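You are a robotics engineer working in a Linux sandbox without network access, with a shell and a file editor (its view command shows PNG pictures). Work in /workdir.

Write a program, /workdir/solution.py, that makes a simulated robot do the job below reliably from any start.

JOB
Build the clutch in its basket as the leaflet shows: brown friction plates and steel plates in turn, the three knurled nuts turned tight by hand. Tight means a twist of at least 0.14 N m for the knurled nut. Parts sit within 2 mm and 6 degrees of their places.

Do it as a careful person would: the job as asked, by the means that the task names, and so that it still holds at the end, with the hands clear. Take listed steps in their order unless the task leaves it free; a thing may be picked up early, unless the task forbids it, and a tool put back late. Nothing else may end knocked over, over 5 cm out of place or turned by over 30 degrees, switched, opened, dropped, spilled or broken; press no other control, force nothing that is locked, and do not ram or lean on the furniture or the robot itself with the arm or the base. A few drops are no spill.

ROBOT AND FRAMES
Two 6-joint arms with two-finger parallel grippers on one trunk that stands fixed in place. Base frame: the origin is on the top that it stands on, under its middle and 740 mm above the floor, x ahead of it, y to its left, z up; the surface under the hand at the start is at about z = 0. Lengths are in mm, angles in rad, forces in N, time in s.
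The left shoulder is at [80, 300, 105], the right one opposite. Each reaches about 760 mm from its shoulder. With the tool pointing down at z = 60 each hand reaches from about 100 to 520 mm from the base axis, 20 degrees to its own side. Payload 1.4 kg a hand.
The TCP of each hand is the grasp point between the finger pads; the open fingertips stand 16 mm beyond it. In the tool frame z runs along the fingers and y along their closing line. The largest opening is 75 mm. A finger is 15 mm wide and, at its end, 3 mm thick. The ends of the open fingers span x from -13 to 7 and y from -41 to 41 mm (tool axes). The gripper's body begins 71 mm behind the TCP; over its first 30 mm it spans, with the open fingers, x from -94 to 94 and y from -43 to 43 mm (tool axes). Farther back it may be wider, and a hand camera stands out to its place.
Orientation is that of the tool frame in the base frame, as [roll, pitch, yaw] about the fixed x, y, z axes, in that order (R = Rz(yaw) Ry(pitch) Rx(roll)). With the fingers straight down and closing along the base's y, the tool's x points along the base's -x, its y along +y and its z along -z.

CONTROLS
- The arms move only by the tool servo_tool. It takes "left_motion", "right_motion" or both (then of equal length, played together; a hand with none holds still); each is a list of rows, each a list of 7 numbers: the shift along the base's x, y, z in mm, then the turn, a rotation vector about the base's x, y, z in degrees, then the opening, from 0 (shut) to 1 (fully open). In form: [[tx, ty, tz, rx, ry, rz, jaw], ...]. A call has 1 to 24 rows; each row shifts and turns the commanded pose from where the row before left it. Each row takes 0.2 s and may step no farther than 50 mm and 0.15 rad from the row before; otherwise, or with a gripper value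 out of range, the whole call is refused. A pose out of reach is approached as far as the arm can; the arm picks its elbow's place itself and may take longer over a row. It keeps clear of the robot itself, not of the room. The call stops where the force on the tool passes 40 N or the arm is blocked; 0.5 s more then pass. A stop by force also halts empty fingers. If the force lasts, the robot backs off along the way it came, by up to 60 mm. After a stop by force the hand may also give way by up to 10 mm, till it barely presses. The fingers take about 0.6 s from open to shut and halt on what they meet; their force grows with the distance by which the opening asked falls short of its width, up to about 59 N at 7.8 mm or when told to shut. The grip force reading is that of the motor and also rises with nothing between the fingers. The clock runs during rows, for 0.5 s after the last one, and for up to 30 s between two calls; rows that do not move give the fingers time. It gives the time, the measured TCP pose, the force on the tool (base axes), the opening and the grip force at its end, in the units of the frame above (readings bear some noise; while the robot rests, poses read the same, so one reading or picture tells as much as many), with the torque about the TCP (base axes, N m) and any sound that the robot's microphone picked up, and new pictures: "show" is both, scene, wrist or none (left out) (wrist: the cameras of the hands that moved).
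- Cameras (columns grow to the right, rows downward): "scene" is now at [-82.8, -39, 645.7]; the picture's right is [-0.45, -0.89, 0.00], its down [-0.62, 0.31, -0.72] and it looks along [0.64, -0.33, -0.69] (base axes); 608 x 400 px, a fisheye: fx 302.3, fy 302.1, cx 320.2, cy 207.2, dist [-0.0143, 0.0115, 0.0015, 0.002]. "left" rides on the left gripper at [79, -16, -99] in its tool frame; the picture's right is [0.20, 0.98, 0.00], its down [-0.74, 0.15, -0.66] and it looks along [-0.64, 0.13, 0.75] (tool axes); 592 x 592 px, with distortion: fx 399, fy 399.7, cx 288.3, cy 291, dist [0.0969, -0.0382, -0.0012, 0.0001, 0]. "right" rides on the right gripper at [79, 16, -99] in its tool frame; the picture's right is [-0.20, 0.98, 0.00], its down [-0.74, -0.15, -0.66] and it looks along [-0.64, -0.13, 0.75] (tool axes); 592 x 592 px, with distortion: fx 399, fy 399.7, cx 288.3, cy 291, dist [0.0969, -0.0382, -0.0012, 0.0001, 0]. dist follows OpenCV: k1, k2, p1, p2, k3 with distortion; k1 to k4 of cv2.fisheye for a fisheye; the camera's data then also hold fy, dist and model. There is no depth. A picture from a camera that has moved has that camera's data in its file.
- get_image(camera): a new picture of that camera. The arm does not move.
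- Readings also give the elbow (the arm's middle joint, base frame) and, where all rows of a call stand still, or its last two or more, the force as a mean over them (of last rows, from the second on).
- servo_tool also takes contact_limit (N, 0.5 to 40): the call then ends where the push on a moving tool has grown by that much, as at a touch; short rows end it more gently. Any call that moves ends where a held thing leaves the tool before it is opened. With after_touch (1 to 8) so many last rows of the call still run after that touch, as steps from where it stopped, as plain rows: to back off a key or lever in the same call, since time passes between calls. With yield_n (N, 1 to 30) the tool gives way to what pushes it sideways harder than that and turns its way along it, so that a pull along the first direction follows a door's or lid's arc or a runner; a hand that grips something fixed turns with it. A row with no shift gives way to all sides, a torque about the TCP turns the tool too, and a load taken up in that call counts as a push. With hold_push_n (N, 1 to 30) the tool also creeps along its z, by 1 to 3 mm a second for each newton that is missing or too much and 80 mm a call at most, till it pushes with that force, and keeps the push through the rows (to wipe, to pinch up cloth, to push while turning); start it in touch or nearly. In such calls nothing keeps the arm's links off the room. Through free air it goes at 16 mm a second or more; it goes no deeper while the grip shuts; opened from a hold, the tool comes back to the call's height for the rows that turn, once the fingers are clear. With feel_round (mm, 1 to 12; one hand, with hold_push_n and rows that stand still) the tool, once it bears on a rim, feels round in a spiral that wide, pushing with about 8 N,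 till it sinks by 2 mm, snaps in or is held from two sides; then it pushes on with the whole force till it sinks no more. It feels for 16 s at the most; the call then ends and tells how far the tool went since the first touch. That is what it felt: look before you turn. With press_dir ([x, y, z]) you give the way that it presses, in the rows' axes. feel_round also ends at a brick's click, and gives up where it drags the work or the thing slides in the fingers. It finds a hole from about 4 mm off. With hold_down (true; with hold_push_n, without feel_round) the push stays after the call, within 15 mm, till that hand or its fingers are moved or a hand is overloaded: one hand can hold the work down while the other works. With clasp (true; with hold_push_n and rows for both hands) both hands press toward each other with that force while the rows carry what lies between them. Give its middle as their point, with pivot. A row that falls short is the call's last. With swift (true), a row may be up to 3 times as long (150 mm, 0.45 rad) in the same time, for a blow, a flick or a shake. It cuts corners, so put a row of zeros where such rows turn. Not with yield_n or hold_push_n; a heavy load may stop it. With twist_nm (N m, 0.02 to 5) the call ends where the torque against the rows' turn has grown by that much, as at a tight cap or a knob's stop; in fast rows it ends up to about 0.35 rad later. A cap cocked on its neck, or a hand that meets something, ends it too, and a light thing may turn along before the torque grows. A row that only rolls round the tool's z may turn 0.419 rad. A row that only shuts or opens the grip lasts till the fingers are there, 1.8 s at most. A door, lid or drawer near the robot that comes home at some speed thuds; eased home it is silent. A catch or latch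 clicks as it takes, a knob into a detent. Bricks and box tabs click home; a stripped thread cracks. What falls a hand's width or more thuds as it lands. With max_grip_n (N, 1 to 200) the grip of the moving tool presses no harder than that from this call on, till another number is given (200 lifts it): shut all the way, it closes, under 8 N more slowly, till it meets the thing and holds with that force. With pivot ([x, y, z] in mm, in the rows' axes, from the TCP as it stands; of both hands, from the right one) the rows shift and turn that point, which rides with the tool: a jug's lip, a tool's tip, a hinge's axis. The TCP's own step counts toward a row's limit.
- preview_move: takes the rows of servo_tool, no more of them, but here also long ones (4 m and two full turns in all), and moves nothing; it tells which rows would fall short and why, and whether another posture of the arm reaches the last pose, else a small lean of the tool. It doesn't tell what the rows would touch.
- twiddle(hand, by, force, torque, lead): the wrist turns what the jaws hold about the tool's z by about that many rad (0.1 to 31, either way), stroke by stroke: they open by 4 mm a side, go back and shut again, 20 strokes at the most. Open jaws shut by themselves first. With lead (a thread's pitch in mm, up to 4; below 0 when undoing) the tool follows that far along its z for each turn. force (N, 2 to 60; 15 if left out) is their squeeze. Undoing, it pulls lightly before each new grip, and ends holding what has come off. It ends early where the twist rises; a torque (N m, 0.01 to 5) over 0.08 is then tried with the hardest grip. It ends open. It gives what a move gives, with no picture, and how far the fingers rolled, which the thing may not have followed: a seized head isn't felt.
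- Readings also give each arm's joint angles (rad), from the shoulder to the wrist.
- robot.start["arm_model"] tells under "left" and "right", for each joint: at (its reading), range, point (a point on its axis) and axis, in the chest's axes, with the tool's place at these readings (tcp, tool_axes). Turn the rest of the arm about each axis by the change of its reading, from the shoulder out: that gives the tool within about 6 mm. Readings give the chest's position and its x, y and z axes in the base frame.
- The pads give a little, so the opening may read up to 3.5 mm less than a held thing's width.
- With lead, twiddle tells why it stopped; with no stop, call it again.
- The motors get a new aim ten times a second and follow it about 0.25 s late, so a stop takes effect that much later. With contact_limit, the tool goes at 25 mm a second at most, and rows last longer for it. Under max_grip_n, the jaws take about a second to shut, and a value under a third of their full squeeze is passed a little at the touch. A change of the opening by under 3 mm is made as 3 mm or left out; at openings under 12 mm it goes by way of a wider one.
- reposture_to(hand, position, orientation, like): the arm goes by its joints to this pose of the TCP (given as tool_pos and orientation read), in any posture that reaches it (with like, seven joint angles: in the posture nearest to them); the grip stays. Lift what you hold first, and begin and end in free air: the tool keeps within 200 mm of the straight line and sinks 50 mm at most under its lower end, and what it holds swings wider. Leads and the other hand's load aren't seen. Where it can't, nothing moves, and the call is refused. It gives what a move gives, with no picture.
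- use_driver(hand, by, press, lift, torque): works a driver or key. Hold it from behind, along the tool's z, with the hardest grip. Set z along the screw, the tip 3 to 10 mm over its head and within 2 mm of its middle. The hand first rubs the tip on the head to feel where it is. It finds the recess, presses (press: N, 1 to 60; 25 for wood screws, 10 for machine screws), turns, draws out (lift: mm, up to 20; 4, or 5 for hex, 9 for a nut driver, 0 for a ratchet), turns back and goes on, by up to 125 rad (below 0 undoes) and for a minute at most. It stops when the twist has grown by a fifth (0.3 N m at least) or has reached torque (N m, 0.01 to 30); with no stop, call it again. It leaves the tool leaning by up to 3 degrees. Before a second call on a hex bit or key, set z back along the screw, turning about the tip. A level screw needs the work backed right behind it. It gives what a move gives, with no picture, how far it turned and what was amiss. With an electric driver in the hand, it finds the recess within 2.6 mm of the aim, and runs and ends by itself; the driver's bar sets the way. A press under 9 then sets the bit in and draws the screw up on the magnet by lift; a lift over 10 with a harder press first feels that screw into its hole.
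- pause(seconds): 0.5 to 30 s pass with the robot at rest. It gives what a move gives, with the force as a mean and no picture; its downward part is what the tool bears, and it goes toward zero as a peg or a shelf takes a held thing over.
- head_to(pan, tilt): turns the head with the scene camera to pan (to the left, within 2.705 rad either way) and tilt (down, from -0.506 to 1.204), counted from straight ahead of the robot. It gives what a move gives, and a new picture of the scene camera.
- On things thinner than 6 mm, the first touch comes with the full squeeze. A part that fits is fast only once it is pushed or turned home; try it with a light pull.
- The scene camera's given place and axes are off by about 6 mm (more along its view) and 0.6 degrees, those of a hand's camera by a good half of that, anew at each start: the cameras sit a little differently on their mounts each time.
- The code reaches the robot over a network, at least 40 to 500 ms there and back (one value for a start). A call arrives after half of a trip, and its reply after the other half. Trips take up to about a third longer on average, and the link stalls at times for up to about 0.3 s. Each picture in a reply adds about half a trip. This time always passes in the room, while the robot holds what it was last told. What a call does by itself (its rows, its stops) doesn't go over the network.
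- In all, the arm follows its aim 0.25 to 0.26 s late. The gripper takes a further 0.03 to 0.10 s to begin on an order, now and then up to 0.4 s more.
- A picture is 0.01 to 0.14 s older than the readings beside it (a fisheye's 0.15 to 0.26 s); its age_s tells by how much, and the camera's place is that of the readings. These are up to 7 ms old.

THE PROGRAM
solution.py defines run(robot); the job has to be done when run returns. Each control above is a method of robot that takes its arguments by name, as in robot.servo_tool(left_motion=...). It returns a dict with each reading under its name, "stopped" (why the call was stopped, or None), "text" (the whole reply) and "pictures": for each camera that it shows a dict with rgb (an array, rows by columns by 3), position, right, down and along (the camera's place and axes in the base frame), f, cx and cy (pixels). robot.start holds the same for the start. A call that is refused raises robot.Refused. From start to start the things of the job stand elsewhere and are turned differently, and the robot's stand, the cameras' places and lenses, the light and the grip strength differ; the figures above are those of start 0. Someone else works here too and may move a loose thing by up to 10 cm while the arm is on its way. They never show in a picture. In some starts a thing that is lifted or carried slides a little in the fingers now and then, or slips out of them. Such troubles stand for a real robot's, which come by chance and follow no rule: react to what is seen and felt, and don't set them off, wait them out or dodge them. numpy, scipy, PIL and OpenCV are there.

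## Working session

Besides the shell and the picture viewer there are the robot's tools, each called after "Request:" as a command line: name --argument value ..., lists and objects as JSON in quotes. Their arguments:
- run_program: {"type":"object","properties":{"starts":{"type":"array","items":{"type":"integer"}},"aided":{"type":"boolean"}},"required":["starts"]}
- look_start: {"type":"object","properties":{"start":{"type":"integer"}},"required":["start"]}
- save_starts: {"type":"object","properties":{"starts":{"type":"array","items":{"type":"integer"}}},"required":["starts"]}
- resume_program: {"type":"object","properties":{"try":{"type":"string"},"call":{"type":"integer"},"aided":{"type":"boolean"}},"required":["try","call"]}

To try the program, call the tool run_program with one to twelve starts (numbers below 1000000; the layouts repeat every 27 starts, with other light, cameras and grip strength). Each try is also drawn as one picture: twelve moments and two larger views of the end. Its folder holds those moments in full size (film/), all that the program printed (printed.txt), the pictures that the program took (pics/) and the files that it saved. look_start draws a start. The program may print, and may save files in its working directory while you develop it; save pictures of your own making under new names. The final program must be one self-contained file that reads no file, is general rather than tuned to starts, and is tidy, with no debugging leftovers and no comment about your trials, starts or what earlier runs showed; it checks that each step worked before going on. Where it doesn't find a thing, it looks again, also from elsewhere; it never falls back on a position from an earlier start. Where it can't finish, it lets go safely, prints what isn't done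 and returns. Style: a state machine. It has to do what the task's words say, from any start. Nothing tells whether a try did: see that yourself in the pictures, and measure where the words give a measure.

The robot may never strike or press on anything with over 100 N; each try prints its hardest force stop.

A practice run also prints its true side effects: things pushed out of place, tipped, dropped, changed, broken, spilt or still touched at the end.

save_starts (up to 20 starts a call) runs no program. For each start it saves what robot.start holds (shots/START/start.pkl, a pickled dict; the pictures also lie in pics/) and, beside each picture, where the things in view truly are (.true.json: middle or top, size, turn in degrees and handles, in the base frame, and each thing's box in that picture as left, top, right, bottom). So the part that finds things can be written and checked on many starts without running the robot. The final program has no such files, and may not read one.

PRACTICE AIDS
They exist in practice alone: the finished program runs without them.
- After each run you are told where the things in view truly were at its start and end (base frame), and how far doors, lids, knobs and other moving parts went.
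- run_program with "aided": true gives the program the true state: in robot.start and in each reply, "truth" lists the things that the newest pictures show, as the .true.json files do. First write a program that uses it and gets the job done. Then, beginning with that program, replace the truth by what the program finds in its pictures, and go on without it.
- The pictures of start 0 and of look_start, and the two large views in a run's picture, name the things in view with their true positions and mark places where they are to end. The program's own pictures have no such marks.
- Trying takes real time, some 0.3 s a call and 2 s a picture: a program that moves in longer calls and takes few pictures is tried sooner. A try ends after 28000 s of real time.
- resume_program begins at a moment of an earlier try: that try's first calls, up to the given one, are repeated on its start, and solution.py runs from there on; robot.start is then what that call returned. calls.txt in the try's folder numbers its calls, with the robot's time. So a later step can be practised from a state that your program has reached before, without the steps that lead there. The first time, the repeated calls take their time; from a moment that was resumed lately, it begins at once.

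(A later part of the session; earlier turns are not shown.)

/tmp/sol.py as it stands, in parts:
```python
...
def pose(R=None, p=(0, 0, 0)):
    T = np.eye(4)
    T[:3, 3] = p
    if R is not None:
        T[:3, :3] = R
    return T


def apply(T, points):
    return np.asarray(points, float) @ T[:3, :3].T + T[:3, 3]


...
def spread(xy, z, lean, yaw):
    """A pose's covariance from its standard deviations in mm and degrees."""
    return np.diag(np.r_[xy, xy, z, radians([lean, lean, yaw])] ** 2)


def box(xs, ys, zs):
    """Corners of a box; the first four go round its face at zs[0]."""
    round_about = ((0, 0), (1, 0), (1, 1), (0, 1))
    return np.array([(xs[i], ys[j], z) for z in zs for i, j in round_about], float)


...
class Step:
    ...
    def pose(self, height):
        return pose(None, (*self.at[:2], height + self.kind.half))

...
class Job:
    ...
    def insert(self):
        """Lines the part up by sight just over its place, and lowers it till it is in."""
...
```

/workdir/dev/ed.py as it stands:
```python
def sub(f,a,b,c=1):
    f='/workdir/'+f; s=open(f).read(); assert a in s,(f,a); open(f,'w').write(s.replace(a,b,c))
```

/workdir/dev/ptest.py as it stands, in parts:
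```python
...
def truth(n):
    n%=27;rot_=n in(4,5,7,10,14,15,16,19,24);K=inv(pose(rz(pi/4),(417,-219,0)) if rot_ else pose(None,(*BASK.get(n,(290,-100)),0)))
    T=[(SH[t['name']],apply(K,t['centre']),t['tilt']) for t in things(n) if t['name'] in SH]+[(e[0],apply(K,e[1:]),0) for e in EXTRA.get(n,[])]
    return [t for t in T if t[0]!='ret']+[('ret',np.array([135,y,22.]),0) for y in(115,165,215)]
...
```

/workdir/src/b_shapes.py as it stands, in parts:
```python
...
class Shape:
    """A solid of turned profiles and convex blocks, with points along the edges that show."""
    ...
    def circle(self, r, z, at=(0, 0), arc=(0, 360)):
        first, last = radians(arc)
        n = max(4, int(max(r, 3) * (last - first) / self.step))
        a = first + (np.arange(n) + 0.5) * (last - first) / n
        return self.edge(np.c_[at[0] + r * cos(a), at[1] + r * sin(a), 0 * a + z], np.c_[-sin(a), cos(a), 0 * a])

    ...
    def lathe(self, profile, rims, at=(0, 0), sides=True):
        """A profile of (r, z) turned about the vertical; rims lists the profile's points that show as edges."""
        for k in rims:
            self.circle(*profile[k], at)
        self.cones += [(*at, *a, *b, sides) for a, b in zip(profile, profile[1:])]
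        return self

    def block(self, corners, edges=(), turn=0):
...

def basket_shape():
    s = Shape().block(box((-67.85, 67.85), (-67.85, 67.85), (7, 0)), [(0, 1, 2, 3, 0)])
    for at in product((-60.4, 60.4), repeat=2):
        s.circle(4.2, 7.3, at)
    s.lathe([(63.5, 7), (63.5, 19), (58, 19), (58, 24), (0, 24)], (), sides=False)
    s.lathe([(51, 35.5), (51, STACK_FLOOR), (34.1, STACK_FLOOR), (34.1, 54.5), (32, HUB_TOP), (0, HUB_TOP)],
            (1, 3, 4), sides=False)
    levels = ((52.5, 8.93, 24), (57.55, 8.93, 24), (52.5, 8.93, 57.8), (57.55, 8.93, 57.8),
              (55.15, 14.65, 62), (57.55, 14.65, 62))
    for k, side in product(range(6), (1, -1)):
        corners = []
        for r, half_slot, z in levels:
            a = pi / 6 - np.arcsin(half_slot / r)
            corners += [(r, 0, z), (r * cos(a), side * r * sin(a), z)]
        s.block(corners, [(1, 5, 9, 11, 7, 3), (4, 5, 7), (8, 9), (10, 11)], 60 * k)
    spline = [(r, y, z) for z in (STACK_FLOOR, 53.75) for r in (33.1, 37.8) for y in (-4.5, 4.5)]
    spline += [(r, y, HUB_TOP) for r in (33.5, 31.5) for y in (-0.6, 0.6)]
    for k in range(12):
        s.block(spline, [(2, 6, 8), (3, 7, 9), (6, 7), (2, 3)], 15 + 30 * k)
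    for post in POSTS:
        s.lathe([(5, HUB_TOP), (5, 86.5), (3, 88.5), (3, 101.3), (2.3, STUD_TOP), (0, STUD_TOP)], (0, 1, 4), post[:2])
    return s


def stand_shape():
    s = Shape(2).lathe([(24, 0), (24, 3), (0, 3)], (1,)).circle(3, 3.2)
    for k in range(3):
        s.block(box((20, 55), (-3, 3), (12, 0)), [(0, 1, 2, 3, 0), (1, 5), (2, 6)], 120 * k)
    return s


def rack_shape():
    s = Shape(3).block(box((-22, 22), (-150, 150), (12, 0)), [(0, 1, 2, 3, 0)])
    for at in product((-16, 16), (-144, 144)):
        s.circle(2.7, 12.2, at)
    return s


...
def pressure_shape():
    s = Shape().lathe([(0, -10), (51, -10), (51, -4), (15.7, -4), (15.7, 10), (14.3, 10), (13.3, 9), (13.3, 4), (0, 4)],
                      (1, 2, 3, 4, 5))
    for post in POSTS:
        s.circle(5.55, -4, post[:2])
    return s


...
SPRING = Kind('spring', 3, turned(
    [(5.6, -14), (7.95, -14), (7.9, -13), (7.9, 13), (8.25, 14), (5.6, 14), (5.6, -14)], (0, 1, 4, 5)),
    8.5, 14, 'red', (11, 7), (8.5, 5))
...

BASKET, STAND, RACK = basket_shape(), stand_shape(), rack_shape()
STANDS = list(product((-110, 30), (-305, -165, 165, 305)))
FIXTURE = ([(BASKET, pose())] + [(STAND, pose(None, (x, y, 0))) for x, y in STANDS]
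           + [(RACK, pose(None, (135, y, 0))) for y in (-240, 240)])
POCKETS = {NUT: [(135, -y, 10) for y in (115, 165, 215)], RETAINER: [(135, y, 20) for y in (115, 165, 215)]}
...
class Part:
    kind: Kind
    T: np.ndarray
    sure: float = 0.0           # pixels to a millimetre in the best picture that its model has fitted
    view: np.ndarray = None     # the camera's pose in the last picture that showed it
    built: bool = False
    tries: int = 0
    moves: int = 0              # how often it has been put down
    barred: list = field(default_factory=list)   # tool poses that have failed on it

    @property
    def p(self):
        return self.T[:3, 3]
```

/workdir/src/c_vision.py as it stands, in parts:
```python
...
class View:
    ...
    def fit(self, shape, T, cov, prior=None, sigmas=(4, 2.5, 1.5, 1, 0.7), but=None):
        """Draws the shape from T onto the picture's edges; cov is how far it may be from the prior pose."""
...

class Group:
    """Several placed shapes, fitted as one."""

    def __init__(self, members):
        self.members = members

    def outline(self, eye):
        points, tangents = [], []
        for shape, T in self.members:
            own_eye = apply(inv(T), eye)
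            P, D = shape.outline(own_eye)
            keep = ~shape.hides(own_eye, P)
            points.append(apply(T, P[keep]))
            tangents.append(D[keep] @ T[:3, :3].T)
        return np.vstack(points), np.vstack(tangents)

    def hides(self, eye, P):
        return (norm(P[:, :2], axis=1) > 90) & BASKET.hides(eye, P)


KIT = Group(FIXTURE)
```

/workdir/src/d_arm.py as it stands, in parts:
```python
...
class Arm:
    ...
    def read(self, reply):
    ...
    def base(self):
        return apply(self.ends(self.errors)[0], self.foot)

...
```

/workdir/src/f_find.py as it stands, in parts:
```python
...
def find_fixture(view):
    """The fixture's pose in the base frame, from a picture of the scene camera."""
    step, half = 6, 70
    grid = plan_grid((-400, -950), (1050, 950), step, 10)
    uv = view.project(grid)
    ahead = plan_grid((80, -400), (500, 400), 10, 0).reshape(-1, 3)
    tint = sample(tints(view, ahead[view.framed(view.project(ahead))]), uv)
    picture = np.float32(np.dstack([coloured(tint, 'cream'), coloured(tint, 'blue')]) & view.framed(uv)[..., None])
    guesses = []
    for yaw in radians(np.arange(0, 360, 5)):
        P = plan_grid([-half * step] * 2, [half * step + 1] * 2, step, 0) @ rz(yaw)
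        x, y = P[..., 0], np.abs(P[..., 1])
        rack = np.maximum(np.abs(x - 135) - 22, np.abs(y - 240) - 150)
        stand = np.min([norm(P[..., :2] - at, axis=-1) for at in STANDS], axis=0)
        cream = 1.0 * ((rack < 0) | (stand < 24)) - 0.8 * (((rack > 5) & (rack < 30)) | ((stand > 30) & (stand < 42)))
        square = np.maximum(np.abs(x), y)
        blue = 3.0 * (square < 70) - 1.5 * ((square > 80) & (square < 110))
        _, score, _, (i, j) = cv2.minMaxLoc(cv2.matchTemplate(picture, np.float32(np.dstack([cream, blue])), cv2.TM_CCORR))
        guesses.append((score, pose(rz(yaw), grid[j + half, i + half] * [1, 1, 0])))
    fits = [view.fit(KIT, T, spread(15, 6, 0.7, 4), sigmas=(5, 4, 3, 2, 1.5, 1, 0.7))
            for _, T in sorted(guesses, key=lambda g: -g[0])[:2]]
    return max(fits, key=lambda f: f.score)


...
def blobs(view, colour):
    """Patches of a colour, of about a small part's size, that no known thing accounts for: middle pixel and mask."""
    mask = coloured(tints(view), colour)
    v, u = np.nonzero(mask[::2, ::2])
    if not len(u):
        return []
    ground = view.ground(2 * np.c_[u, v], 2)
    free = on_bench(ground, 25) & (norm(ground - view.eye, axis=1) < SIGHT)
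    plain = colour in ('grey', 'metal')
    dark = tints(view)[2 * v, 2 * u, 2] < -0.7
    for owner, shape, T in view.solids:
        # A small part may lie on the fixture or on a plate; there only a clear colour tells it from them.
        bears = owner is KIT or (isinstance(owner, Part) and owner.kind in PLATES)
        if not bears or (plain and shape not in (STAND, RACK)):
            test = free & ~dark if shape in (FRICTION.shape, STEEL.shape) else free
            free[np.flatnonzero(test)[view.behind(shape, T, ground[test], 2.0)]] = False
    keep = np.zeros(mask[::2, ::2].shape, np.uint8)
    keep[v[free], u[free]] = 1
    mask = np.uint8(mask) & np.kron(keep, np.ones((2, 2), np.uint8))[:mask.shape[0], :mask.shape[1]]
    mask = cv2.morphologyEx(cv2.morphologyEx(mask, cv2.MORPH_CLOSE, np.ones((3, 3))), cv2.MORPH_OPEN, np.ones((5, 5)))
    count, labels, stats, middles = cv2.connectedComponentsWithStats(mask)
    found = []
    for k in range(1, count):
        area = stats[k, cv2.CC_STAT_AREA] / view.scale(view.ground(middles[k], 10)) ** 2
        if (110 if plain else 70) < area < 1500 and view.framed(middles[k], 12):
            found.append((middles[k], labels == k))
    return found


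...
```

```bash
cd /workdir && cat dev/trace.py dev/logproxy.py dev/m_try.py dev/m_nut.py dev/dry.py dev/lg.sh dev/ed.py dev/ptest.py dev/stagecache.py dev/calls.py; cat /tmp/t6.py /tmp/t7.py /tmp/t2.py
```

```text
import sys as _sys, resource as _res, traceback as _tb
_L = {'f': None, 'robot': None}
def log(*a):
    if _L['f'] is None: _L['f'] = open(_L.get('path', 'log.txt'), 'w')
    r = _L['robot']; print('#%d t%.0f c%.0f' % (r.n, r.last.get('clock', 0), _tm.process_time()), *a, file=_L['f'], flush=True)
SHORT = {FRICTION: 'F', STEEL: 'S', PRESSURE: 'PP', BEARING: 'bear', PIN: 'pin', SPRING: 'spr', RETAINER: 'ret', NUT: 'nut', None: '-'}
def ps(T): return '(%.1f,%.1f,%.1f t%.0f y%.0f)' % (*T[:3, 3], tilt(T), np.degrees(np.arctan2(T[1, 0], T[0, 0])))
def pp(p): return SHORT[p.kind] + ps(p.T) + 's%.1f' % p.sure
def gs(d): return '[%.1f %.1f %.1f|%.1f %.1f %.1f]' % (*d[:3], *np.degrees(d[3:]))
def wrap(cls, name, before=None, after=None):
    f = getattr(cls, name) if cls else globals()[name]
    def g(*a, **k):
        c = before(*a, **k) if before else None
        r = f(*a, **k)
        if after: after(r, c, *a, **k)
        return r
    g.__name__ = name
    if cls: setattr(cls, name, g)
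    else: globals()[name] = g
def _state(name):
    def b(job):
        log('==', name, pp(job.part) + true_of(job.part) if job.part and name in ('inspect', 'grasp', 'make_room') else '', 'todo%d' % len(job.todo) if name == 'choose' else '')
        if name in ('choose', 'tighten', 'insert') and _L.get('snap', True): snapshot(job, name)
    wrap(Job, name, b)
for _n in 'prepare search choose inspect make_room grasp carry put_down insert tighten check recover finish'.split(): _state(_n)
_CONST = {'KIT': KIT, **{SHORT[k]: k for k in PLATES + SMALL}, **{n: globals()[n] for n in 'WALL BINS POLE LEAFLET ARM_PLATE'.split()}}
class _P(_pk.Pickler):
    def persistent_id(s, o):
        if isinstance(o, Proxy) or o is _L['robot']: return 'robot'
        for k, v in _CONST.items():
            if o is v: return k
        if type(o).__module__ == __name__ and isinstance(o, type): return 'cls:' + o.__name__
        if o is _mk: return 'cls:_mk'
    def reducer_override(s, o):
        if type(o).__name__ in ('Job', 'World', 'Arm', 'Part', 'Step', 'Plan', 'Grip', 'Goal'): return _mk, (type(o).__name__,), o.__dict__
        return NotImplemented
def _mk(n): return object.__new__(globals()[n])
class _U(_pk.Unpickler):
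    def persistent_load(s, k): return _L['robot'] if k == 'robot' else globals()[k[4:]] if k.startswith('cls:') else _CONST[k]
def snapshot(job, name):
    try: _snapshot(job, name)
    except Exception as e: log('snapshot failed', e)
def _snapshot(job, name):
    o, job.outlooks = job.outlooks, {}
    _os.makedirs('snap', exist_ok=True)
    with open('snap/%04d_%s.pkl' % (job.robot.n, name), 'wb') as f: _P(f).dump(job)
    job.outlooks = o
def restore(path):
    job = _U(open(path, 'rb')).load(); n = len(job.todo); job.todo = job.todo if _L.get('keep') else leaflet_steps()[-n:]; return job
def _kit(r, c, w, view, arm, cov):
    m = view.ground(view.centre * [1, .7], 20); d = apply(r.T, m) - m
    log('   kit %.2f n%d shift %.1f %.1f %.1f' % (r.score, r.count, *d))
wrap(World, 'fixture_in', None, _kit)
def _perc(r, c, w, arm):
    new = [p for p in w.parts if p not in c]; gone = [p for p in c if p not in w.parts]
    moved = [pp(p) for p in c if p in w.parts and norm(p.p - c[p][:3, 3]) > 2]
    log('   perceive', arm.hand[0], '+', ' '.join(map(pp, new)), '-', ' '.join(map(pp, gone)), '~', ' '.join(moved))
wrap(World, 'perceive', lambda w, arm: {p: p.T for p in w.parts}, _perc)
wrap(World, 'weigh', lambda w, v, a: w.held, lambda r, c, w, v, a: log('   weigh', r, '%.2f' % _L.get('rate', 0), gs(gap(c, w.held)), 'part', ps(w.load.T), 'w%.1f' % a.width, 'F', a.force, true_of(w.load)))
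wrap(None, 'rating', None, lambda r, c, *a, **k: _L.__setitem__('rate', r.score))
wrap(World, 'seated', None, lambda r, c, w, v, p: log('   seated', SHORT[p.kind], '%.2f n%d' % (r.score, r.count), ps(r.T), 'off', gs(gap(p.T, r.T)), true_of(p)))
def _plan(r, c, job, part):
    log('   plan', pp(part), None if not r else '%s cost %.1f slant %.0f w%.0f held %s q %s -> %s %s' % (r.arm.hand[0], r.cost, r.grip.slant, r.grip.width, r.grip.held[:3, 3], r.arm.solve(r.take @ inv(r.grip.held), -.1), 'seat' if r.goal.seat else 'spot', ps(r.put)))
wrap(Job, 'plan_for', None, _plan)
wrap(Arm, 'grip', None, lambda r, c, a, w, **k: log('   grip %.0f -> %.1f tool %s' % (w, a.width, ps(a.tool()))))
wrap(Arm, 'play', None, lambda r, c, a, *x, **k: a.cut_short and log('   CUT', a.cut_short))
def _tr(self, *a): Exception.__init__(self, *a); log('!! TROUBLE', *a)
Trouble.__init__ = _tr
def which(robot):
    key = np.array(robot.start['pictures']['scene']['position']) if 'scene' in robot.start['pictures'] else np.zeros(3)
    m = _pk.load(open('/workdir/dev/startkeys.pkl', 'rb'))
    return next((s for s, k in m.items() if norm(k - key) < .01), None)
def summary(job):
    log('parts', ' '.join(map(pp, job.world.parts)))
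    print('calls', job.robot.n, 'cpu %.0f' % _tm.process_time(), 'MB', _res.getrusage(0).ru_maxrss // 1024, 'todo', len(job.todo))
_SH = {'friction plate': 'F', 'steel clutch plate': 'S', 'clutch spring': 'spr', 'release bearing': 'bear', 'lifter pin': 'pin', 'knurled nut': 'nut', 'pressure plate': 'PP', 'spring retainer': 'ret'}
def startno(): return int(_os.getcwd().split('start')[-1].split('_')[0].split('/')[0])
def true_of(part):
    t = _L['robot'].last.get('truth')
    if not t: return ''
    t = t['things'] if isinstance(t, dict) else t
    b = next((x for x in t if 'basket' in x['name']), None)
    if b: _L['K'] = inv(pose(rz(radians(b['yaw'] + 90)), (*b['centre'][:2], 0)))
    if 'K' not in _L: return ''
    c = [(apply(_L['K'], x['centre']), x) for x in t if _SH.get(x['name']) == SHORT[part.kind]]
    if not c: return 'TRUE none'
    p, x = min(c, key=lambda c: norm(c[0] - part.p))
    return 'TRUE(%.1f,%.1f,%.1f t%s y%.0f z%s)' % (*p, x['tilt'], x['yaw'] + np.degrees(np.arctan2(_L['K'][1, 0], _L['K'][0, 0])), x['foot_top_z'])
def text(r): return ' '.join(str(r['text']).split())[:420]
def guarded(job, state=None, limit=3000):
    choose = Job.choose
    Job.choose = lambda j: choose(j) if j.robot.last['clock'] < limit else j.finish
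    if state: Job.prepare = getattr(Job, state)
    try: job.run()
    except Exception: log(_tb.format_exc()); print(_tb.format_exc()[-400:])
    summary(job)

# ======== dev only
import pickle as _pk, time as _tm, os as _os
class Proxy:
    def __init__(s, robot):
        s._r = robot; s.start = robot.start; s.Refused = robot.Refused; s.n = 0; s._f = open('calls.pkl', 'wb'); s.last = robot.start
        _pk.dump(('start', {}, robot.start), s._f)
    def __getattr__(s, name):
        f = getattr(s._r, name)
        def call(**kw):
            s.n += 1
            try: r = f(**kw)
            except s._r.Refused as e:
                _pk.dump((name, kw, str(e)), s._f); s._f.flush(); raise
            q = dict(r)
            if q.get('pictures'): q['pictures'] = {k: {**v, 'rgb': cv2.imencode('.png', v['rgb'])[1]} for k, v in q['pictures'].items()}
            _pk.dump((name, kw, q), s._f); s._f.flush(); s.last = r
            if name not in ('servo_tool', 'head_to'): log('   CALL', name, kw, text(r))
            return r
        return call
np.set_printoptions(precision=2, suppress=True, linewidth=170)
def draw(view, shape, T, img=None, scale=2, col=(0, 255, 0), but=None):
    if img is None: img = cv2.resize(view.rgb, None, fx=scale, fy=scale, interpolation=cv2.INTER_CUBIC)
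    P, _ = view.edges(shape, T, but)
    if len(P):
        for u in (view.project(apply(T, P)) + .5) * scale - .5: cv2.circle(img, (int(u[0] * 16), int(u[1] * 16)), 12, col, -1, cv2.LINE_AA, 4)
    return img
def run(robot):
    n = startno(); robot = _L['robot'] = Proxy(robot); job = Job(robot); log('start', n)
    S = job.todo
    job.todo = {6: S[:4], 2: [S[k] for k in (7, 8, 9)], 11: [S[k] for k in (7, 10, 13, 16)], 13: [S[k] for k in (7, 11, 14, 17)], 18: [S[k] for k in (1, 0, 3)]}[n % 27]
    guarded(job, limit=520)
def run(robot):
    robot = _L['robot'] = Proxy(robot); _L['keep'] = True
    job = restore('/workdir/runs/014_start13/snap/0165_tighten.pkl'); w, arm, part, step = job.world, job.arm, job.part, job.todo[0]
    _L['K'] = inv(pose(None, (290, -150, 0)))
    try: nut(job, w, arm, part, step)
    except Exception: log(_tb.format_exc()); print(_tb.format_exc()[-400:])
def nut(job, w, arm, part, step):
    def rep(tag, r, goal):
        log(tag, r['stopped'], 'err', gs(gap(goal, arm.tool())), 'tw %.2f' % arm.twist, 'F', arm.force, 'w%.1f' % arm.width, 'g', r['right_grip_force'], 'q6 %.2f' % arm.q[5], r.get('sound', ''), [k for k in r if not k.startswith(('left', 'right', 'chest', 'truth', 'text', 'head', 'clock', 'pictures', 'stopped'))])
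    at = pose(None, (*step.at[:2], 0))
    def turned(T, a): return at @ pose(rz(-a), (0, 0, -a / 2 / pi)) @ inv(at) @ T
    def arc(T, da):
        out = []
        for k in range(1, 60):
            q = arm.solve(turned(T, k * da), 0.05)
            if q is None: break
            out.append(q)
        return out
    T = arm.tool(arm.angles(arm.aim)); path = arc(T, 0.12)
    r = arm.play(path, 0, twist_nm=0.2); rep('first', r, turned(T, .12 * len(path)))
    arm.grip(36); w.load = None
    z = part.p[2] - .5
    def tool(roll, z): return arm.facing((*step.at[:2], z + 7 - 8 + 16), 0, roll)
    def see():
        nonlocal z
        v = w.look(arm); f = v.fit(NUT.shape, pose(None, (*step.at[:2], z)), spread(.3, 2, .5, 1), but=part); z = f.T[2, 3]; part.T = f.T
        log('see', '%.2f' % f.score, ps(f.T), true_of(part))
    rolls = [a for a in range(-120, 121, 4) if arm.solve(tool(a, z), .06) is not None]; log(rolls)
    hi, lo = max(rolls), min(rolls)
    job.rise(arm, 10); arm.follow([arm.solve(tool(lo, z + 6), -.01), arm.solve(tool(lo, z))]); see()
    tight = 0
    for k in range(24):
        n = int(radians(hi - lo) / .3) + 1
        r = arm.play([arm.solve(tool(a, z)) for a in np.linspace(lo, hi, n + 1)[1:]] if k == 0 or not cut else [arm.solve(tool(a, z)) for a in np.linspace(cur, hi, n + 1)[1:]], swift=True); rep('back', r, tool(hi, z))
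        if k % 3 == 2 or tight: see()
        r = arm.grip(0, max_grip_n=12 if not tight else 12 + 6 * tight); rep('shut', r, tool(hi, z))
        if tight: ang = np.linspace(hi, hi - 40, 21)[1:]
        else: ang = np.linspace(hi, lo, n + 1)[1:]
        r = arm.play([arm.solve(tool(a, z - (hi - a) / 360)) for a in ang], 0, swift=not tight, twist_nm=0.1 if not tight else .1 + .1 * tight); cut = True
        cur = hi - np.degrees(-gap(tool(hi, z), arm.tool())[5]) % 360 if r['stopped'] else ang[-1]
        z -= (hi - cur) / 360; rep('turn %d' % (hi - cur), r, tool(cur, z))
        if r['stopped'] or tight:
            tight += 1; log(text(r)[-100:], r['text'][-300:])
        r = arm.grip(36)
        if tight > 3: break
    see(); job.rise(arm, 30); see()
"""Dry run: ideal kinematic robot, perception from a list of true parts."""
import sys,pickle,time; sys.path.insert(0,'/workdir/dev')
import soldev as S; from soldev import *
from lay import things,SH
KN={v:k for k,v in SHORT.items()}
class Fake:
    class Refused(Exception): pass
    def __init__(s,start):
        s.start=start;s.n=0;s.last=dict(start);s.T={};s.clock=0;s.pics=0
        for h in('left','right'):
            r,p,y=start[h+'_orientation'];s.T[h]=pose(rz(y)@ry(p)@rx(r),start[h+'_tool_pos'])
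    def servo_tool(s,show=None,**kw):
        from scipy.spatial.transform import Rotation as Ro
        s.n+=1;r=dict(s.last);s.pics+=bool(show)
        for h in('left','right'):
            rows=kw.get(h+'_motion')
            if not rows: continue
            assert len(rows)<=24
            for row in rows:
                assert norm(row[:3])<=50 and norm(radians(row[3:6]))<=.15 and 0<=row[6]<=1,row
                s.T[h]=nudge(s.T[h],np.r_[row[:3],radians(row[3:6])])
            s.clock+=.2*len(rows)+.8
            r[h+'_tool_pos']=s.T[h][:3,3];r[h+'_orientation']=Ro.from_matrix(s.T[h][:3,:3]).as_euler('xyz');w=row[6]*75
            pl=s.job.plan
            if pl and pl.arm.hand==h and abs(w-pl.grip.squeeze)<.1 and (s.job.world.load or abs(s.last[h+'_width']-pl.grip.loose)<.1 and len(rows)==1): w=pl.grip.width
            r[h+'_width']=w
        r['clock']=s.clock;r['stopped']=None;s.last=r;return r
    def twiddle(s,**kw): s.n+=1;return {**s.last,'stopped':'tight'}
def truth(n):
    try: return [(KN[k],T) for k,T in pickle.load(open('/workdir/dev/maps.pkl','rb'))[n]]
    except Exception: pass
    T=things(n);out=[]
    st=pickle.load(open(f'/workdir/shots/{n}/start.pkl','rb'));K=inv(find_fixture(View(st['pictures']['scene'])).T)
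    for t in T:
        if t['name'] in SH: out.append((KN[SH[t['name']]],pose(None,[*apply(K,t['centre'])[:2],t['centre'][2]])))
    for k,ps_ in((RETAINER,[(135,y,22) for y in(115,165,215)]),(PIN,[(120,-20,10.25)]),(NUT,[(135,-y,17) for y in(115,165,215)])):
        for p in ps_[:k.count-sum(a is k for a,_ in out)]: out.append((k,pose(None,p)))
    return out
def dry(n):
    st=pickle.load(open(f'/workdir/shots/{n}/start.pkl','rb'));rb=Fake(st);S._L.update(robot=rb,f=None,path=f'/tmp/dry{n}.txt',snap=False)
    hidden=[Part(k,T) for k,T in truth(n)]
    def look(w,arm):
        arm.play([],0,show='wrist');v=View(st['pictures'][arm.hand]);w.stage(v,arm);arm.calibrated=True;return v
    def revisit(w,v,p):
        if v.shows(apply(p.T,p.kind.shape.skin(4)),p).mean()>.4: p.sure=max(p.sure,v.scale(p.p));p.view=v.given
    def discover(w,v):
        for p in list(hidden):
            if norm(p.p-v.eye)<SIGHT and v.shows(apply(p.T,p.kind.shape.skin(4)),p).mean()>.6: hidden.remove(p);w.parts.append(p);p.sure=v.scale(p.p);p.view=v.given
    World.look=look;World.revisit=revisit;World.discover=discover;World.weigh=lambda *a:True;World.seated=lambda w,v,p:Fit(p.T,.6,100)
    job=rb.job=Job(rb);t=time.process_time();job.run();print(n,'todo',len(job.todo),'calls',rb.n,'pics',rb.pics,'clock %.0f cpu %.0f'%(rb.clock,time.process_time()-t),flush=True)
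if __name__=='__main__':
    for n in sys.argv[1:]: dry(int(n))
#!/bin/bash
# lg.sh run [from call] [to call]
awk -v a=${2:-0} -v b=${3:-99999} '/^#/{n=substr($1,2)+0} n>=a&&n<=b' /workdir/runs/$1/log.txt | grep -v " kit " | sed -E 's/^#([0-9]+) t[0-9]+ c[0-9]+ +/\1 /; s/ +/ /g' | grep -v "perceive . + - ~ $" | cut -c1-${W:-210}
def sub(f,a,b,c=1):
    f='/workdir/'+f; s=open(f).read(); assert a in s,(f,a); open(f,'w').write(s.replace(a,b,c))
import sys,pickle,os,time; sys.path.insert(0,'/workdir/dev')
import soldev as S; from soldev import *
from lay import things,SH
from sheet import sheet
KN={v:k for k,v in SHORT.items()}
BASK={0:(290,-200),22:(290,-200),26:(290,-200),13:(290,-150),18:(290,-150),20:(290,-150),6:(290,-300)}
EXTRA={0:[('nut',526,-416,7)],12:[('pin',350,-508,10)],16:[('nut',658,-358,7)],19:[('nut',474,-114,7)],23:[('pin',421,-533,10)],14:[('bear',310,-507,5)],8:[('S',180,-405,13)]}
def truth(n):
    n%=27;rot_=n in(4,5,7,10,14,15,16,19,24);K=inv(pose(rz(pi/4),(417,-219,0)) if rot_ else pose(None,(*BASK.get(n,(290,-100)),0)))
    T=[(SH[t['name']],apply(K,t['centre']),t['tilt']) for t in things(n) if t['name'] in SH]+[(e[0],apply(K,e[1:]),0) for e in EXTRA.get(n,[])]
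    return [t for t in T if t[0]!='ret']+[('ret',np.array([135,y,22.]),0) for y in(115,165,215)]
def setup(run):
    d=pickle.load(open(f'/tmp/views/{run}.pkl','rb'))
    class R: start=d['start'];n=0;last={}
    S._L.update(robot=R,path='/tmp/pt_%s.txt'%run,f=None);w=World(R);st=d['stand']
    w.furniture=[(WALL,pose()),(BINS,pose()),(POLE,st),(LEAFLET,d['leaflet'])]
    for a in w.arms: a.stand=st;w.furniture.append((ARM_PLATE,st@pose(None,a.foot*[1,1,0])))
    def use(v):
        a=w.right if v['hand']=='right' else w.left;a.mount=v['mount'];a.width=v['width'];a.tool=lambda *x,**k:v['tool'];R.n=v['i']
        def look(arm): view=View(v['pic']);w.stage(view,arm);return view
        w.look=look;return a
    return w,d['views'],use
COL={FRICTION:(0,255,0),STEEL:(0,255,0),PRESSURE:(0,255,255),BEARING:(255,0,255),PIN:(255,128,0),RETAINER:(0,128,255),NUT:(0,0,255),SPRING:(0,255,0)}
def picture(w,view,scale=1):
    img=cv2.resize(view.rgb,None,fx=scale,fy=scale,interpolation=cv2.INTER_CUBIC)
    for p in w.parts:
        if view.framed(view.project(p.p),-60): draw(view,p.kind.shape,p.T,img,scale,COL[p.kind],p)
    return img[::-1,::-1]
def compare(w,n):
    T=truth(n);left=list(w.parts);miss=[];bad=[]
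    for k,p,t in T:
        m=min((q for q in left if SHORT[q.kind]==k),key=lambda q:norm(q.p-p),default=None)
        if m is None or norm(m.p-p)>15: miss.append('%s(%d,%d,%d t%d)'%(k,*p,t));continue
        left.remove(m);tt=tilt(m.T);f=lambda a:min(a,180-a) if m.kind.either_way else a
        if norm(m.p-p)>3.5 or abs(f(tt)-f(t))>8: bad.append('%s(%d,%d,%d t%d) off %s t%d'%(k,*p,t,(m.p-p).round(0),tt))
    return 'MISS '+' '.join(miss)+' | BAD '+' '.join(bad)+' | EXTRA '+' '.join(SHORT[q.kind]+'(%d,%d,%d t%d)'%(*q.p,tilt(q.T)) for q in left)
def test(run,keep=False):
    w,views,use=setup(run);ims=[];t=time.process_time();V=[]
    for v in views[3:]:
        view=w.perceive(use(v));V.append(view)
        if keep: ims.append(picture(w,view))
    n=int(run.split('start')[1]);print(n,'%.1fs/pic'%((time.process_time()-t)/len(V)),compare(w,n),flush=True)
    return w,V,ims,views[3:]
if __name__=='__main__':
    for n in sys.argv[1:]: test(n if 'start' in n else f'012_start{n}')
"""Replays runs' pictures through World.look and caches the staged views: /tmp/views/<run>.pkl"""
import sys,pickle,os; sys.path.insert(0,'/workdir/dev')
from sol import *
from calls import load
os.makedirs('/tmp/views',exist_ok=True)
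for run in sys.argv[1:]:
    c=load(run)
    class R:
        start=c[0][2]
        def servo_tool(s,**k): return cur
    w=World(R());w.find_bench();out=[]
    for a in w.arms: w.find_mount(a,R.start['pictures'][a.hand])
    for i,(n,k,r) in enumerate(c):
        if not i or n!='servo_tool' or not isinstance(r,dict): continue
        a=w.right if 'right_motion' in k else w.left
        if not r.get('pictures'): a.read(r);continue
        cur=r;v=w.look(a);out.append(dict(i=i,hand=a.hand,pic=r['pictures'][a.hand],tool=a.tool(),mount=a.mount,width=a.width))
    pickle.dump(dict(views=out,start={k:v for k,v in R.start.items() if k!='pictures'},stand=w.right.stand,leaflet=w.furniture[3][1],kit=w.right.ends(w.right.errors)[0]),open(f'/tmp/views/{run}.pkl','wb'))
import pickle,cv2,numpy as np
def load(d):
    out=[];f=open(f'/workdir/runs/{d}/calls.pkl','rb')
    while True:
        try: n,kw,r=pickle.load(f)
        except Exception: return out
        if isinstance(r,dict):
            for v in (r.get('pictures') or {}).values():
                if v['rgb'].ndim<3: v['rgb']=cv2.imdecode(v['rgb'],1)
        out.append((n,kw,r))
import sys; sys.path.insert(0,'/workdir/dev')
from calls import load; from sheet import sheet; import numpy as np
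c=load(sys.argv[1])
for i,(n,k,r) in enumerate(c):
    if n=='twiddle': print(i,k,{a:b for a,b in r.items() if not a.startswith(('left','chest','truth','text','head'))})
ims=[];lab=[]
for i in map(int,sys.argv[2:]):
    p=list(c[i][2]['pictures'].values())[0]['rgb'];ims.append(p[::-1,::-1][250:450,190:410]);lab.append(i)
if ims: sheet(ims,5,scale=1.7,labels=lab)
import sys; sys.path.insert(0,'/workdir/dev')
import soldev as S; from soldev import *
from calls import load; from sheet import sheet
c=load('014_start13')
class R: n=0;last={}
S._L.update(robot=R,path='/tmp/x.txt',keep=True)
job=restore('/workdir/runs/014_start13/snap/0090_insert.pkl');w=job.world;arm=job.arm;p=w.load;h0=w.held.copy();ims=[];lab=[]
for i in(89,91,93):
    arm.read(c[i][2]);v=View(c[i][2]['pictures']['right']);w.held=h0;w.stage(v,arm);T0=p.T
    for sig in((6,4,2.5,1.5,1,.7),(1.5,1,.7)):
        tool=arm.tool();frame=np.kron(np.eye(2),tool[:3,:3]);cov=frame@np.diag(np.r_[2,.5,2,radians([2,6,2])]**2)@frame.T
        f=v.fit(SPRING.shape,T0,cov,sigmas=sig,but=p);img=draw(v,SPRING.shape,f.T,None,4,but=p);u=(v.project(T0[:3,3])*4).astype(int)
        ims.append(img[u[1]-230:u[1]+230,u[0]-150:u[0]+150][::-1,::-1]);lab.append('%d %.2f %s'%(i,f.score,gs(gap(h0,inv(tool)@f.T))))
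sheet(ims,6,labels=lab)
import sys; sys.path.insert(0,'/workdir/dev')
from ptest import *
w,V,ims,vs=test(f'012_start{sys.argv[1]}',True)
sel=[int(a) for a in sys.argv[2:]] or range(len(ims))
sheet([ims[k] for k in sel][:12],4,scale=.72,labels=[f'{k} #{vs[k]["i"]}' for k in sel])
```

```bash
cd /workdir && ls runs | tail -40; du -sh runs; df -h . | tail -1; ls runs/015_start13; ls /tmp/*.py
```

```text
002_start1
004_start1
005_start1
006_start1
007_start1
007_start28
007_start55
008_start9
009_start1
010_start1
010_start28
010_start55
010_start9
011_start24
011_start7
012_start0
012_start1
012_start11
012_start12
012_start14
012_start15
012_start16
012_start19
012_start23
012_start4
012_start8
012_start9
013_start10
013_start11
013_start13
013_start18
013_start6
014_start11
014_start13
014_start2
014_start6
015_start13
1.2G	runs
/dev/vda        252G  2.9G   79G   4% /
calls.pkl
calls.txt
film
film.png
log.txt
pics
printed.txt
solution.py
/tmp/ls.py
/tmp/p.py
/tmp/sol.py
/tmp/t.py
/tmp/t1.py
/tmp/t2.py
/tmp/t3.py
/tmp/t4.py
/tmp/t5.py
/tmp/t6.py
/tmp/t7.py
```

```bash
cd /workdir && W=170 dev/lg.sh 015_start13 | grep -v "back\|shut\| grip " | cut -c1-170 | tail -32; cat runs/015_start13/printed.txt | head -20
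```

```text
43 2, 116.3] right_orientation: [3.1, 0.0, 1.948] right_ft_force: [-1.3, -0.5, 0.4] right_moment: [0.11 ints allow a turn about the tool's z of: [0.175, -4.014]
chest position: [-0.0, -0.0, 105.0]
chest axes: [[1.0, 0.0, 0.0], [0.0, 1.0, 0.0], [0.0, 0.0, 1.0]]
head pan, tilt: [-0.154, 1.201]
stopped in row 14 (right hand): the torque grew by the amount asked; the commanded pose is now the measured one
46 see 0.60 (-12.9,22.9,99.9 t0 y0) TRUE(-13.0,23.0,100.0 t0 y147 z[93.0, 107.0])
48 turn 40 None err [-0.0 0.8 -0.3|0.5 -0.2 1.3] tw 0.12 F [ 0.5 0.9 -0.3] w19.1 g 15.0 q6 -1.21 []
48 1.5, 116.9] right_orientation: [-3.074, 0.024, -1.082] right_ft_force: [0.5, 0.9, -0.3] right_moment right_joint angles: [0.848, 0.003, 0.0, 1.852, 1.213, 1.573, -1.21
right_elbow: [74.2, -284.1, 369.0]
right joints allow a turn about the tool's z of: [3.491, -0.698]
chest position: [-0.0, -0.0, 105.0]
chest axes: [[1.0, 0.0, 0.0], [0.0, 1.0, 0.0], [0.0, 0.0, 1.0]]
head pan, tilt: [-0.154, 1.201]
51 see 0.60 (-12.8,23.0,100.0 t0 y-0) TRUE(-13.0,23.0,100.0 t0 y139 z[93.0, 107.0])
53 turn 40 None err [0.1 0.1 -1.1|0.2 -0.0 0.8] tw 0.08 F [-3.9 -2.4 -0.5] w18.9 g 20.1 q6 -1.20 []
53 , 116.2] right_orientation: [-3.079, 0.022, -1.091] right_ft_force: [-3.9, -2.4, -0.5] right_moment: 
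right_joint angles: [0.845, 0.009, 0.0, 1.85, 1.216, 1.573, -1.204]
right_elbow: [75.2, -283.0, 369.0]
right joints allow a turn about the tool's z of: [3.491, -0.698]
chest position: [-0.0, -0.0, 105.0]
chest axes: [[1.0, 0.0, 0.0], [0.0, 1.0, 0.0], [0.0, 0.0, 1.0]]
head pan, tilt: [-0.154, 1.201]
56 see 0.61 (-12.8,22.9,100.0 t1 y0) TRUE(-13.0,23.0,100.0 t0 y131 z[93.0, 107.0])
58 turn 40 None err [0.4 1.0 -1.4|0.3 -0.2 1.9] tw 0.33 F [-3.3 -4.8 -1.3] w18.9 g 31.2 q6 -1.22 []
58 , 115.9] right_orientation: [-3.075, 0.022, -1.071] right_ft_force: [-3.3, -4.8, -1.3] right_moment: right_joint angles: [0.848, 0.005, 0.0, 1.854, 1.211, 1.573, -1.22
right_elbow: [74.2, -283.9, 368.9]
right joints allow a turn about the tool's z of: [3.491, -0.698]
chest position: [-0.0, -0.0, 105.0]
chest axes: [[1.0, 0.0, 0.0], [0.0, 1.0, 0.0], [0.0, 0.0, 1.0]]
head pan, tilt: [-0.154, 1.201]
60 see 0.62 (-12.5,22.8,100.6 t0 y0) TRUE(-13.0,23.0,100.0 t0 y112 z[93.0, 107.0])
62 see 0.66 (-12.6,22.9,100.6 t1 y-0) TRUE(-13.0,23.0,100.0 t0 y112 z[93.0, 107.0])
```

```bash
cd /workdir && cp -r src /tmp/src_bak1 && cat > /tmp/e1.py <<'EOF'
import sys; sys.path.insert(0,'/workdir/dev')
from ed import sub
# ---- shapes
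sub('src/b_shapes.py','''def basket_shape():
    s = Shape().block(box((-67.85, 67.85), (-67.85, 67.85), (7, 0)), [(0, 1, 2, 3, 0)])
    for at in product((-60.4, 60.4), repeat=2):
        s.circle(4.2, 7.3, at)
    s.lathe([(63.5, 7)''','''def base_shape():
    s = Shape().block(box((-67.85, 67.85), (-67.85, 67.85), (7, 0)), [(0, 1, 2, 3, 0)])
    for at in product((-60.4, 60.4), repeat=2):
        s.circle(4.2, 7.3, at)
    return s


def basket_shape():
    s = Shape().lathe([(63.5, 7)''')
sub('src/b_shapes.py','(13.3, 9), (13.3, 4), (0, 4)]','(13.3, 9), (13.3, 5), (0, 5)]')
sub('src/b_shapes.py','[(5.6, -14), (7.95, -14), (7.9, -13), (7.9, 13), (8.25, 14), (5.6, 14), (5.6, -14)]','[(5.7, -14), (8.25, -14), (8.1, -13), (8.1, 13), (8.4, 14), (5.7, 14), (5.7, -14)]')
sub('src/b_shapes.py','BASKET, STAND, RACK = basket_shape(), stand_shape(), rack_shape()','BASE, BASKET, STAND, RACK = base_shape(), basket_shape(), stand_shape(), rack_shape()')
sub('src/b_shapes.py','''FIXTURE = ([(BASKET, pose())] + [(STAND, pose(None, (x, y, 0))) for x, y in STANDS]
           + [(RACK, pose(None, (135, y, 0))) for y in (-240, 240)])''','''FIXED = ([(BASE, pose())] + [(STAND, pose(None, (x, y, 0))) for x, y in STANDS]
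         + [(RACK, pose(None, (135, y, 0))) for y in (-240, 240)])''')
sub('src/b_shapes.py','''    built: bool = False
''','''    score: float = 0.0          # how well its model fitted there
    built: bool = False
''')
# ---- vision
s=open('/workdir/src/c_vision.py').read()
i=s.index('class Group:')
s=s[:i]+'''class Fixture:
    """The basket with its base, the stands and the racks, fitted as one. The basket can turn on its base."""

    def __init__(self):
        self.basket = pose()

    @property
    def members(self):
        return [(BASKET, self.basket)] + FIXED

    def outline(self, eye):
        points, tangents = [], []
        for shape, T in self.members:
            own_eye = apply(inv(T), eye)
            P, D = shape.outline(own_eye)
            keep = ~shape.hides(own_eye, P)
            points.append(apply(T, P[keep]))
            tangents.append(D[keep] @ T[:3, :3].T)
        return np.vstack(points), np.vstack(tangents)

    def hides(self, eye, P):
        return (norm(P[:, :2], axis=1) > 66) & BASKET.hides(eye, P)
'''
open('/workdir/src/c_vision.py','w').write(s)
sub('src/f_find.py','view.fit(KIT, T, spread(15, 6','view.fit(Fixture(), T, spread(15, 6')
sub('src/f_find.py','bears = owner is KIT or (','bears = isinstance(owner, Fixture) or (')
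EOF
python /tmp/e1.py; grep -n "KIT\|FIXTURE" src/*.py dev/*.py | grep -v "dev/sol" | cut -c1-150
python - <<'EOF'
import sys; sys.path.insert(0,'/workdir/dev')
from ptest import *
for n in range(27):
    T=truth(n)
    print(n,' '.join('%s(%d,%d,%d%s)'%(k,*p,' t%d'%t if t>2 else '') for k,p,t in T if k in('spr','pin','nut','bear')))
EOF
```

```text
src/g_world.py:42:        return FIXTURE + self.furniture + columns + parts
src/g_world.py:114:        view.solids += [(KIT, shape, T) for shape, T in FIXTURE] + [(p, p.kind.shape, p.T) for p in self.parts]
src/g_world.py:122:            slid = sorted((view.slide(BASKET, nudge(pose(), d), 90, KIT) for d in draws), key=lambda f: -f.score)
src/g_world.py:123:            fits = [view.fit(KIT, f.T, cov, pose(), (6, 4, 4, 2.5, 1.5, 1, 0.7), KIT) for f in slid[:4]]
src/g_world.py:128:        fit = view.fit(KIT, pose(), cov, but=KIT)
src/g_world.py:130:            wider = view.fit(KIT, view.slide(KIT, pose(), int(3 * doubt) + 3, KIT).T, cov, pose(), but=KIT)
dev/exp_common.py:12:        v.solids = [(s.arm, finger_shape(s.arm.width), tool)] + [(KIT, a, b) for a, b in FIXTURE] + [(k, p[0].shape, p[1]) for k,
dev/exp_common.py:24:                slid = sorted((v.slide(BASKET, nudge(pose(), d), 90, KIT) for d in rng.multivariate_normal(np.zeros(6), S, 16)), 
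dev/exp_common.py:25:                f = max((v.fit(KIT, g.T, S, pose(), (6, 4, 4, 2.5, 1.5, 1, .7), KIT) for g in slid[:4]), key=lambda f: f.score)
dev/exp_common.py:27:                T = v.slide(KIT, pose(), int(2.5 * px), KIT).T if px > 6 else pose()
dev/exp_common.py:28:                f = v.fit(KIT, T, S, pose(), but=KIT)
dev/m_cal.py:11:KIT=merge((build(par),pose()),(racks,pose()),(steel(ps),yaw(-86,180,-405,13)),(steel(ps),yaw(-70,320,-265,13)),(steel(ps),yaw(-78,320,
dev/trace.py:26:_CONST = {'KIT': KIT, **{SHORT[k]: k for k in PLATES + SMALL}, **{n: globals()[n] for n in 'WALL BINS POLE LEAFLET ARM_PLATE'.split()}
0 bear(111,17,5) spr(116,64,14) spr(-171,215,14) spr(168,-2,14) nut(169,-60,7) nut(92,-63,7) nut(236,-216,7)
1 bear(39,-107,13 t51) spr(118,52,14) spr(251,378,14) spr(-110,421,14) nut(143,-70,7) nut(142,-187,19) nut(191,-245,7)
2 bear(159,55,5) spr(253,308,14) spr(208,318,14) spr(132,-10,14) nut(173,-42,7)
3 bear(176,-49,5) spr(213,326,14) spr(124,424,14) spr(283,289,14) nut(186,-101,7) nut(52,-102,7) nut(119,-181,19)
4 bear(-88,-164,14 t31) spr(192,156,14) spr(267,309,14) spr(166,438,14) nut(110,33,7) nut(113,-163,19)
5 pin(-14,-387,10) spr(147,39,14) spr(190,267,14) spr(193,221,14) nut(125,-6,7) nut(196,-230,7)
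6 bear(-302,-188,5) spr(39,445,14) spr(-194,400,14) spr(185,2,14) nut(108,18,7) nut(192,-129,7)
7 bear(-96,-430,5) spr(20,436,14) spr(265,275,14) spr(245,441,14)
8 bear(191,-258,5 t180) pin(188,-189,10) spr(145,429,14) spr(232,262,14) spr(143,62,14) nut(191,18,7) nut(48,-146,12 t38) nut(103,-195,9 t39)
9 bear(114,44,5) spr(79,478,14) spr(251,258,14) spr(267,430,14) nut(135,-30,7) nut(100,-176,10 t90) nut(135,-215,17)
10 bear(-82,-256,5) spr(252,320,14) spr(198,245,14) spr(168,58,14)
11 bear(-131,-62,5) pin(94,-349,7 t90) spr(229,327,14) spr(-17,414,14) spr(113,-30,14) nut(150,-39,7) nut(109,21,7) nut(255,-223,7)
12 bear(117,-171,17) spr(245,373,14) spr(183,104,14) spr(173,450,14) nut(114,-81,9 t41) nut(43,-138,12 t73) nut(231,-197,7) pin(60,-408,10)
13 bear(13,-406,5) pin(122,-53,10) spr(115,6,14) spr(162,63,14) spr(194,274,14) nut(178,3,7) nut(171,-148,7) nut(175,-272,7)
14 pin(185,-297,10) spr(-59,410,14) spr(183,209,14) spr(244,387,14) nut(156,-61,7) nut(218,-251,7) bear(-279,-127,5)
15 bear(-13,-202,13 t54) pin(190,-36,10) spr(203,321,14) spr(197,267,14) spr(23,439,14) nut(152,42,7) nut(188,-132,7) nut(230,-231,7)
16 bear(-144,-257,13 t52) spr(107,420,14) spr(58,429,14) spr(130,45,14) nut(72,-268,7)
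17 bear(81,-378,5) spr(-6,437,14) spr(204,283,14) spr(167,58,14) nut(126,-31,7) nut(176,-221,7) nut(114,-197,19)
18 bear(162,-14,5) pin(99,-70,10) spr(185,218,14) spr(170,425,14) spr(111,48,14) nut(89,-122,7) nut(172,-187,7) nut(77,-222,7)
19 bear(-195,-74,5) pin(174,-359,7 t90) spr(68,450,14) spr(-11,473,14) spr(203,346,14) nut(146,-224,19) nut(221,-260,7) nut(114,33,7)
20 bear(109,61,5) spr(186,189,14) spr(67,443,14) spr(-115,41,14) nut(71,-122,10 t49) nut(188,-197,7) nut(135,-215,17)
21 pin(207,-424,10) spr(175,108,14) spr(28,436,14) spr(-144,20,14) nut(129,-47,7) nut(143,-126,19) nut(135,-215,17)
22 spr(-76,404,14) spr(37,447,14) spr(97,410,14) nut(178,-105,7) nut(133,-191,19)
23 bear(15,-180,14 t34) spr(175,451,14) spr(257,359,14) spr(114,-54,14) nut(159,-55,7) nut(190,-201,7) nut(95,-255,7) pin(131,-433,10)
24 spr(192,357,14) spr(185,284,14) spr(102,451,14)
25 bear(-37,-205,5) spr(204,399,14) spr(-79,414,14) spr(107,-47,14) nut(74,-100,7) nut(214,-208,7) nut(153,-227,19)
26 bear(-15,-118,5) spr(213,276,14) spr(-150,418,14) spr(225,343,14) nut(175,-7,7) nut(127,-51,7) nut(62,-217,7)
```

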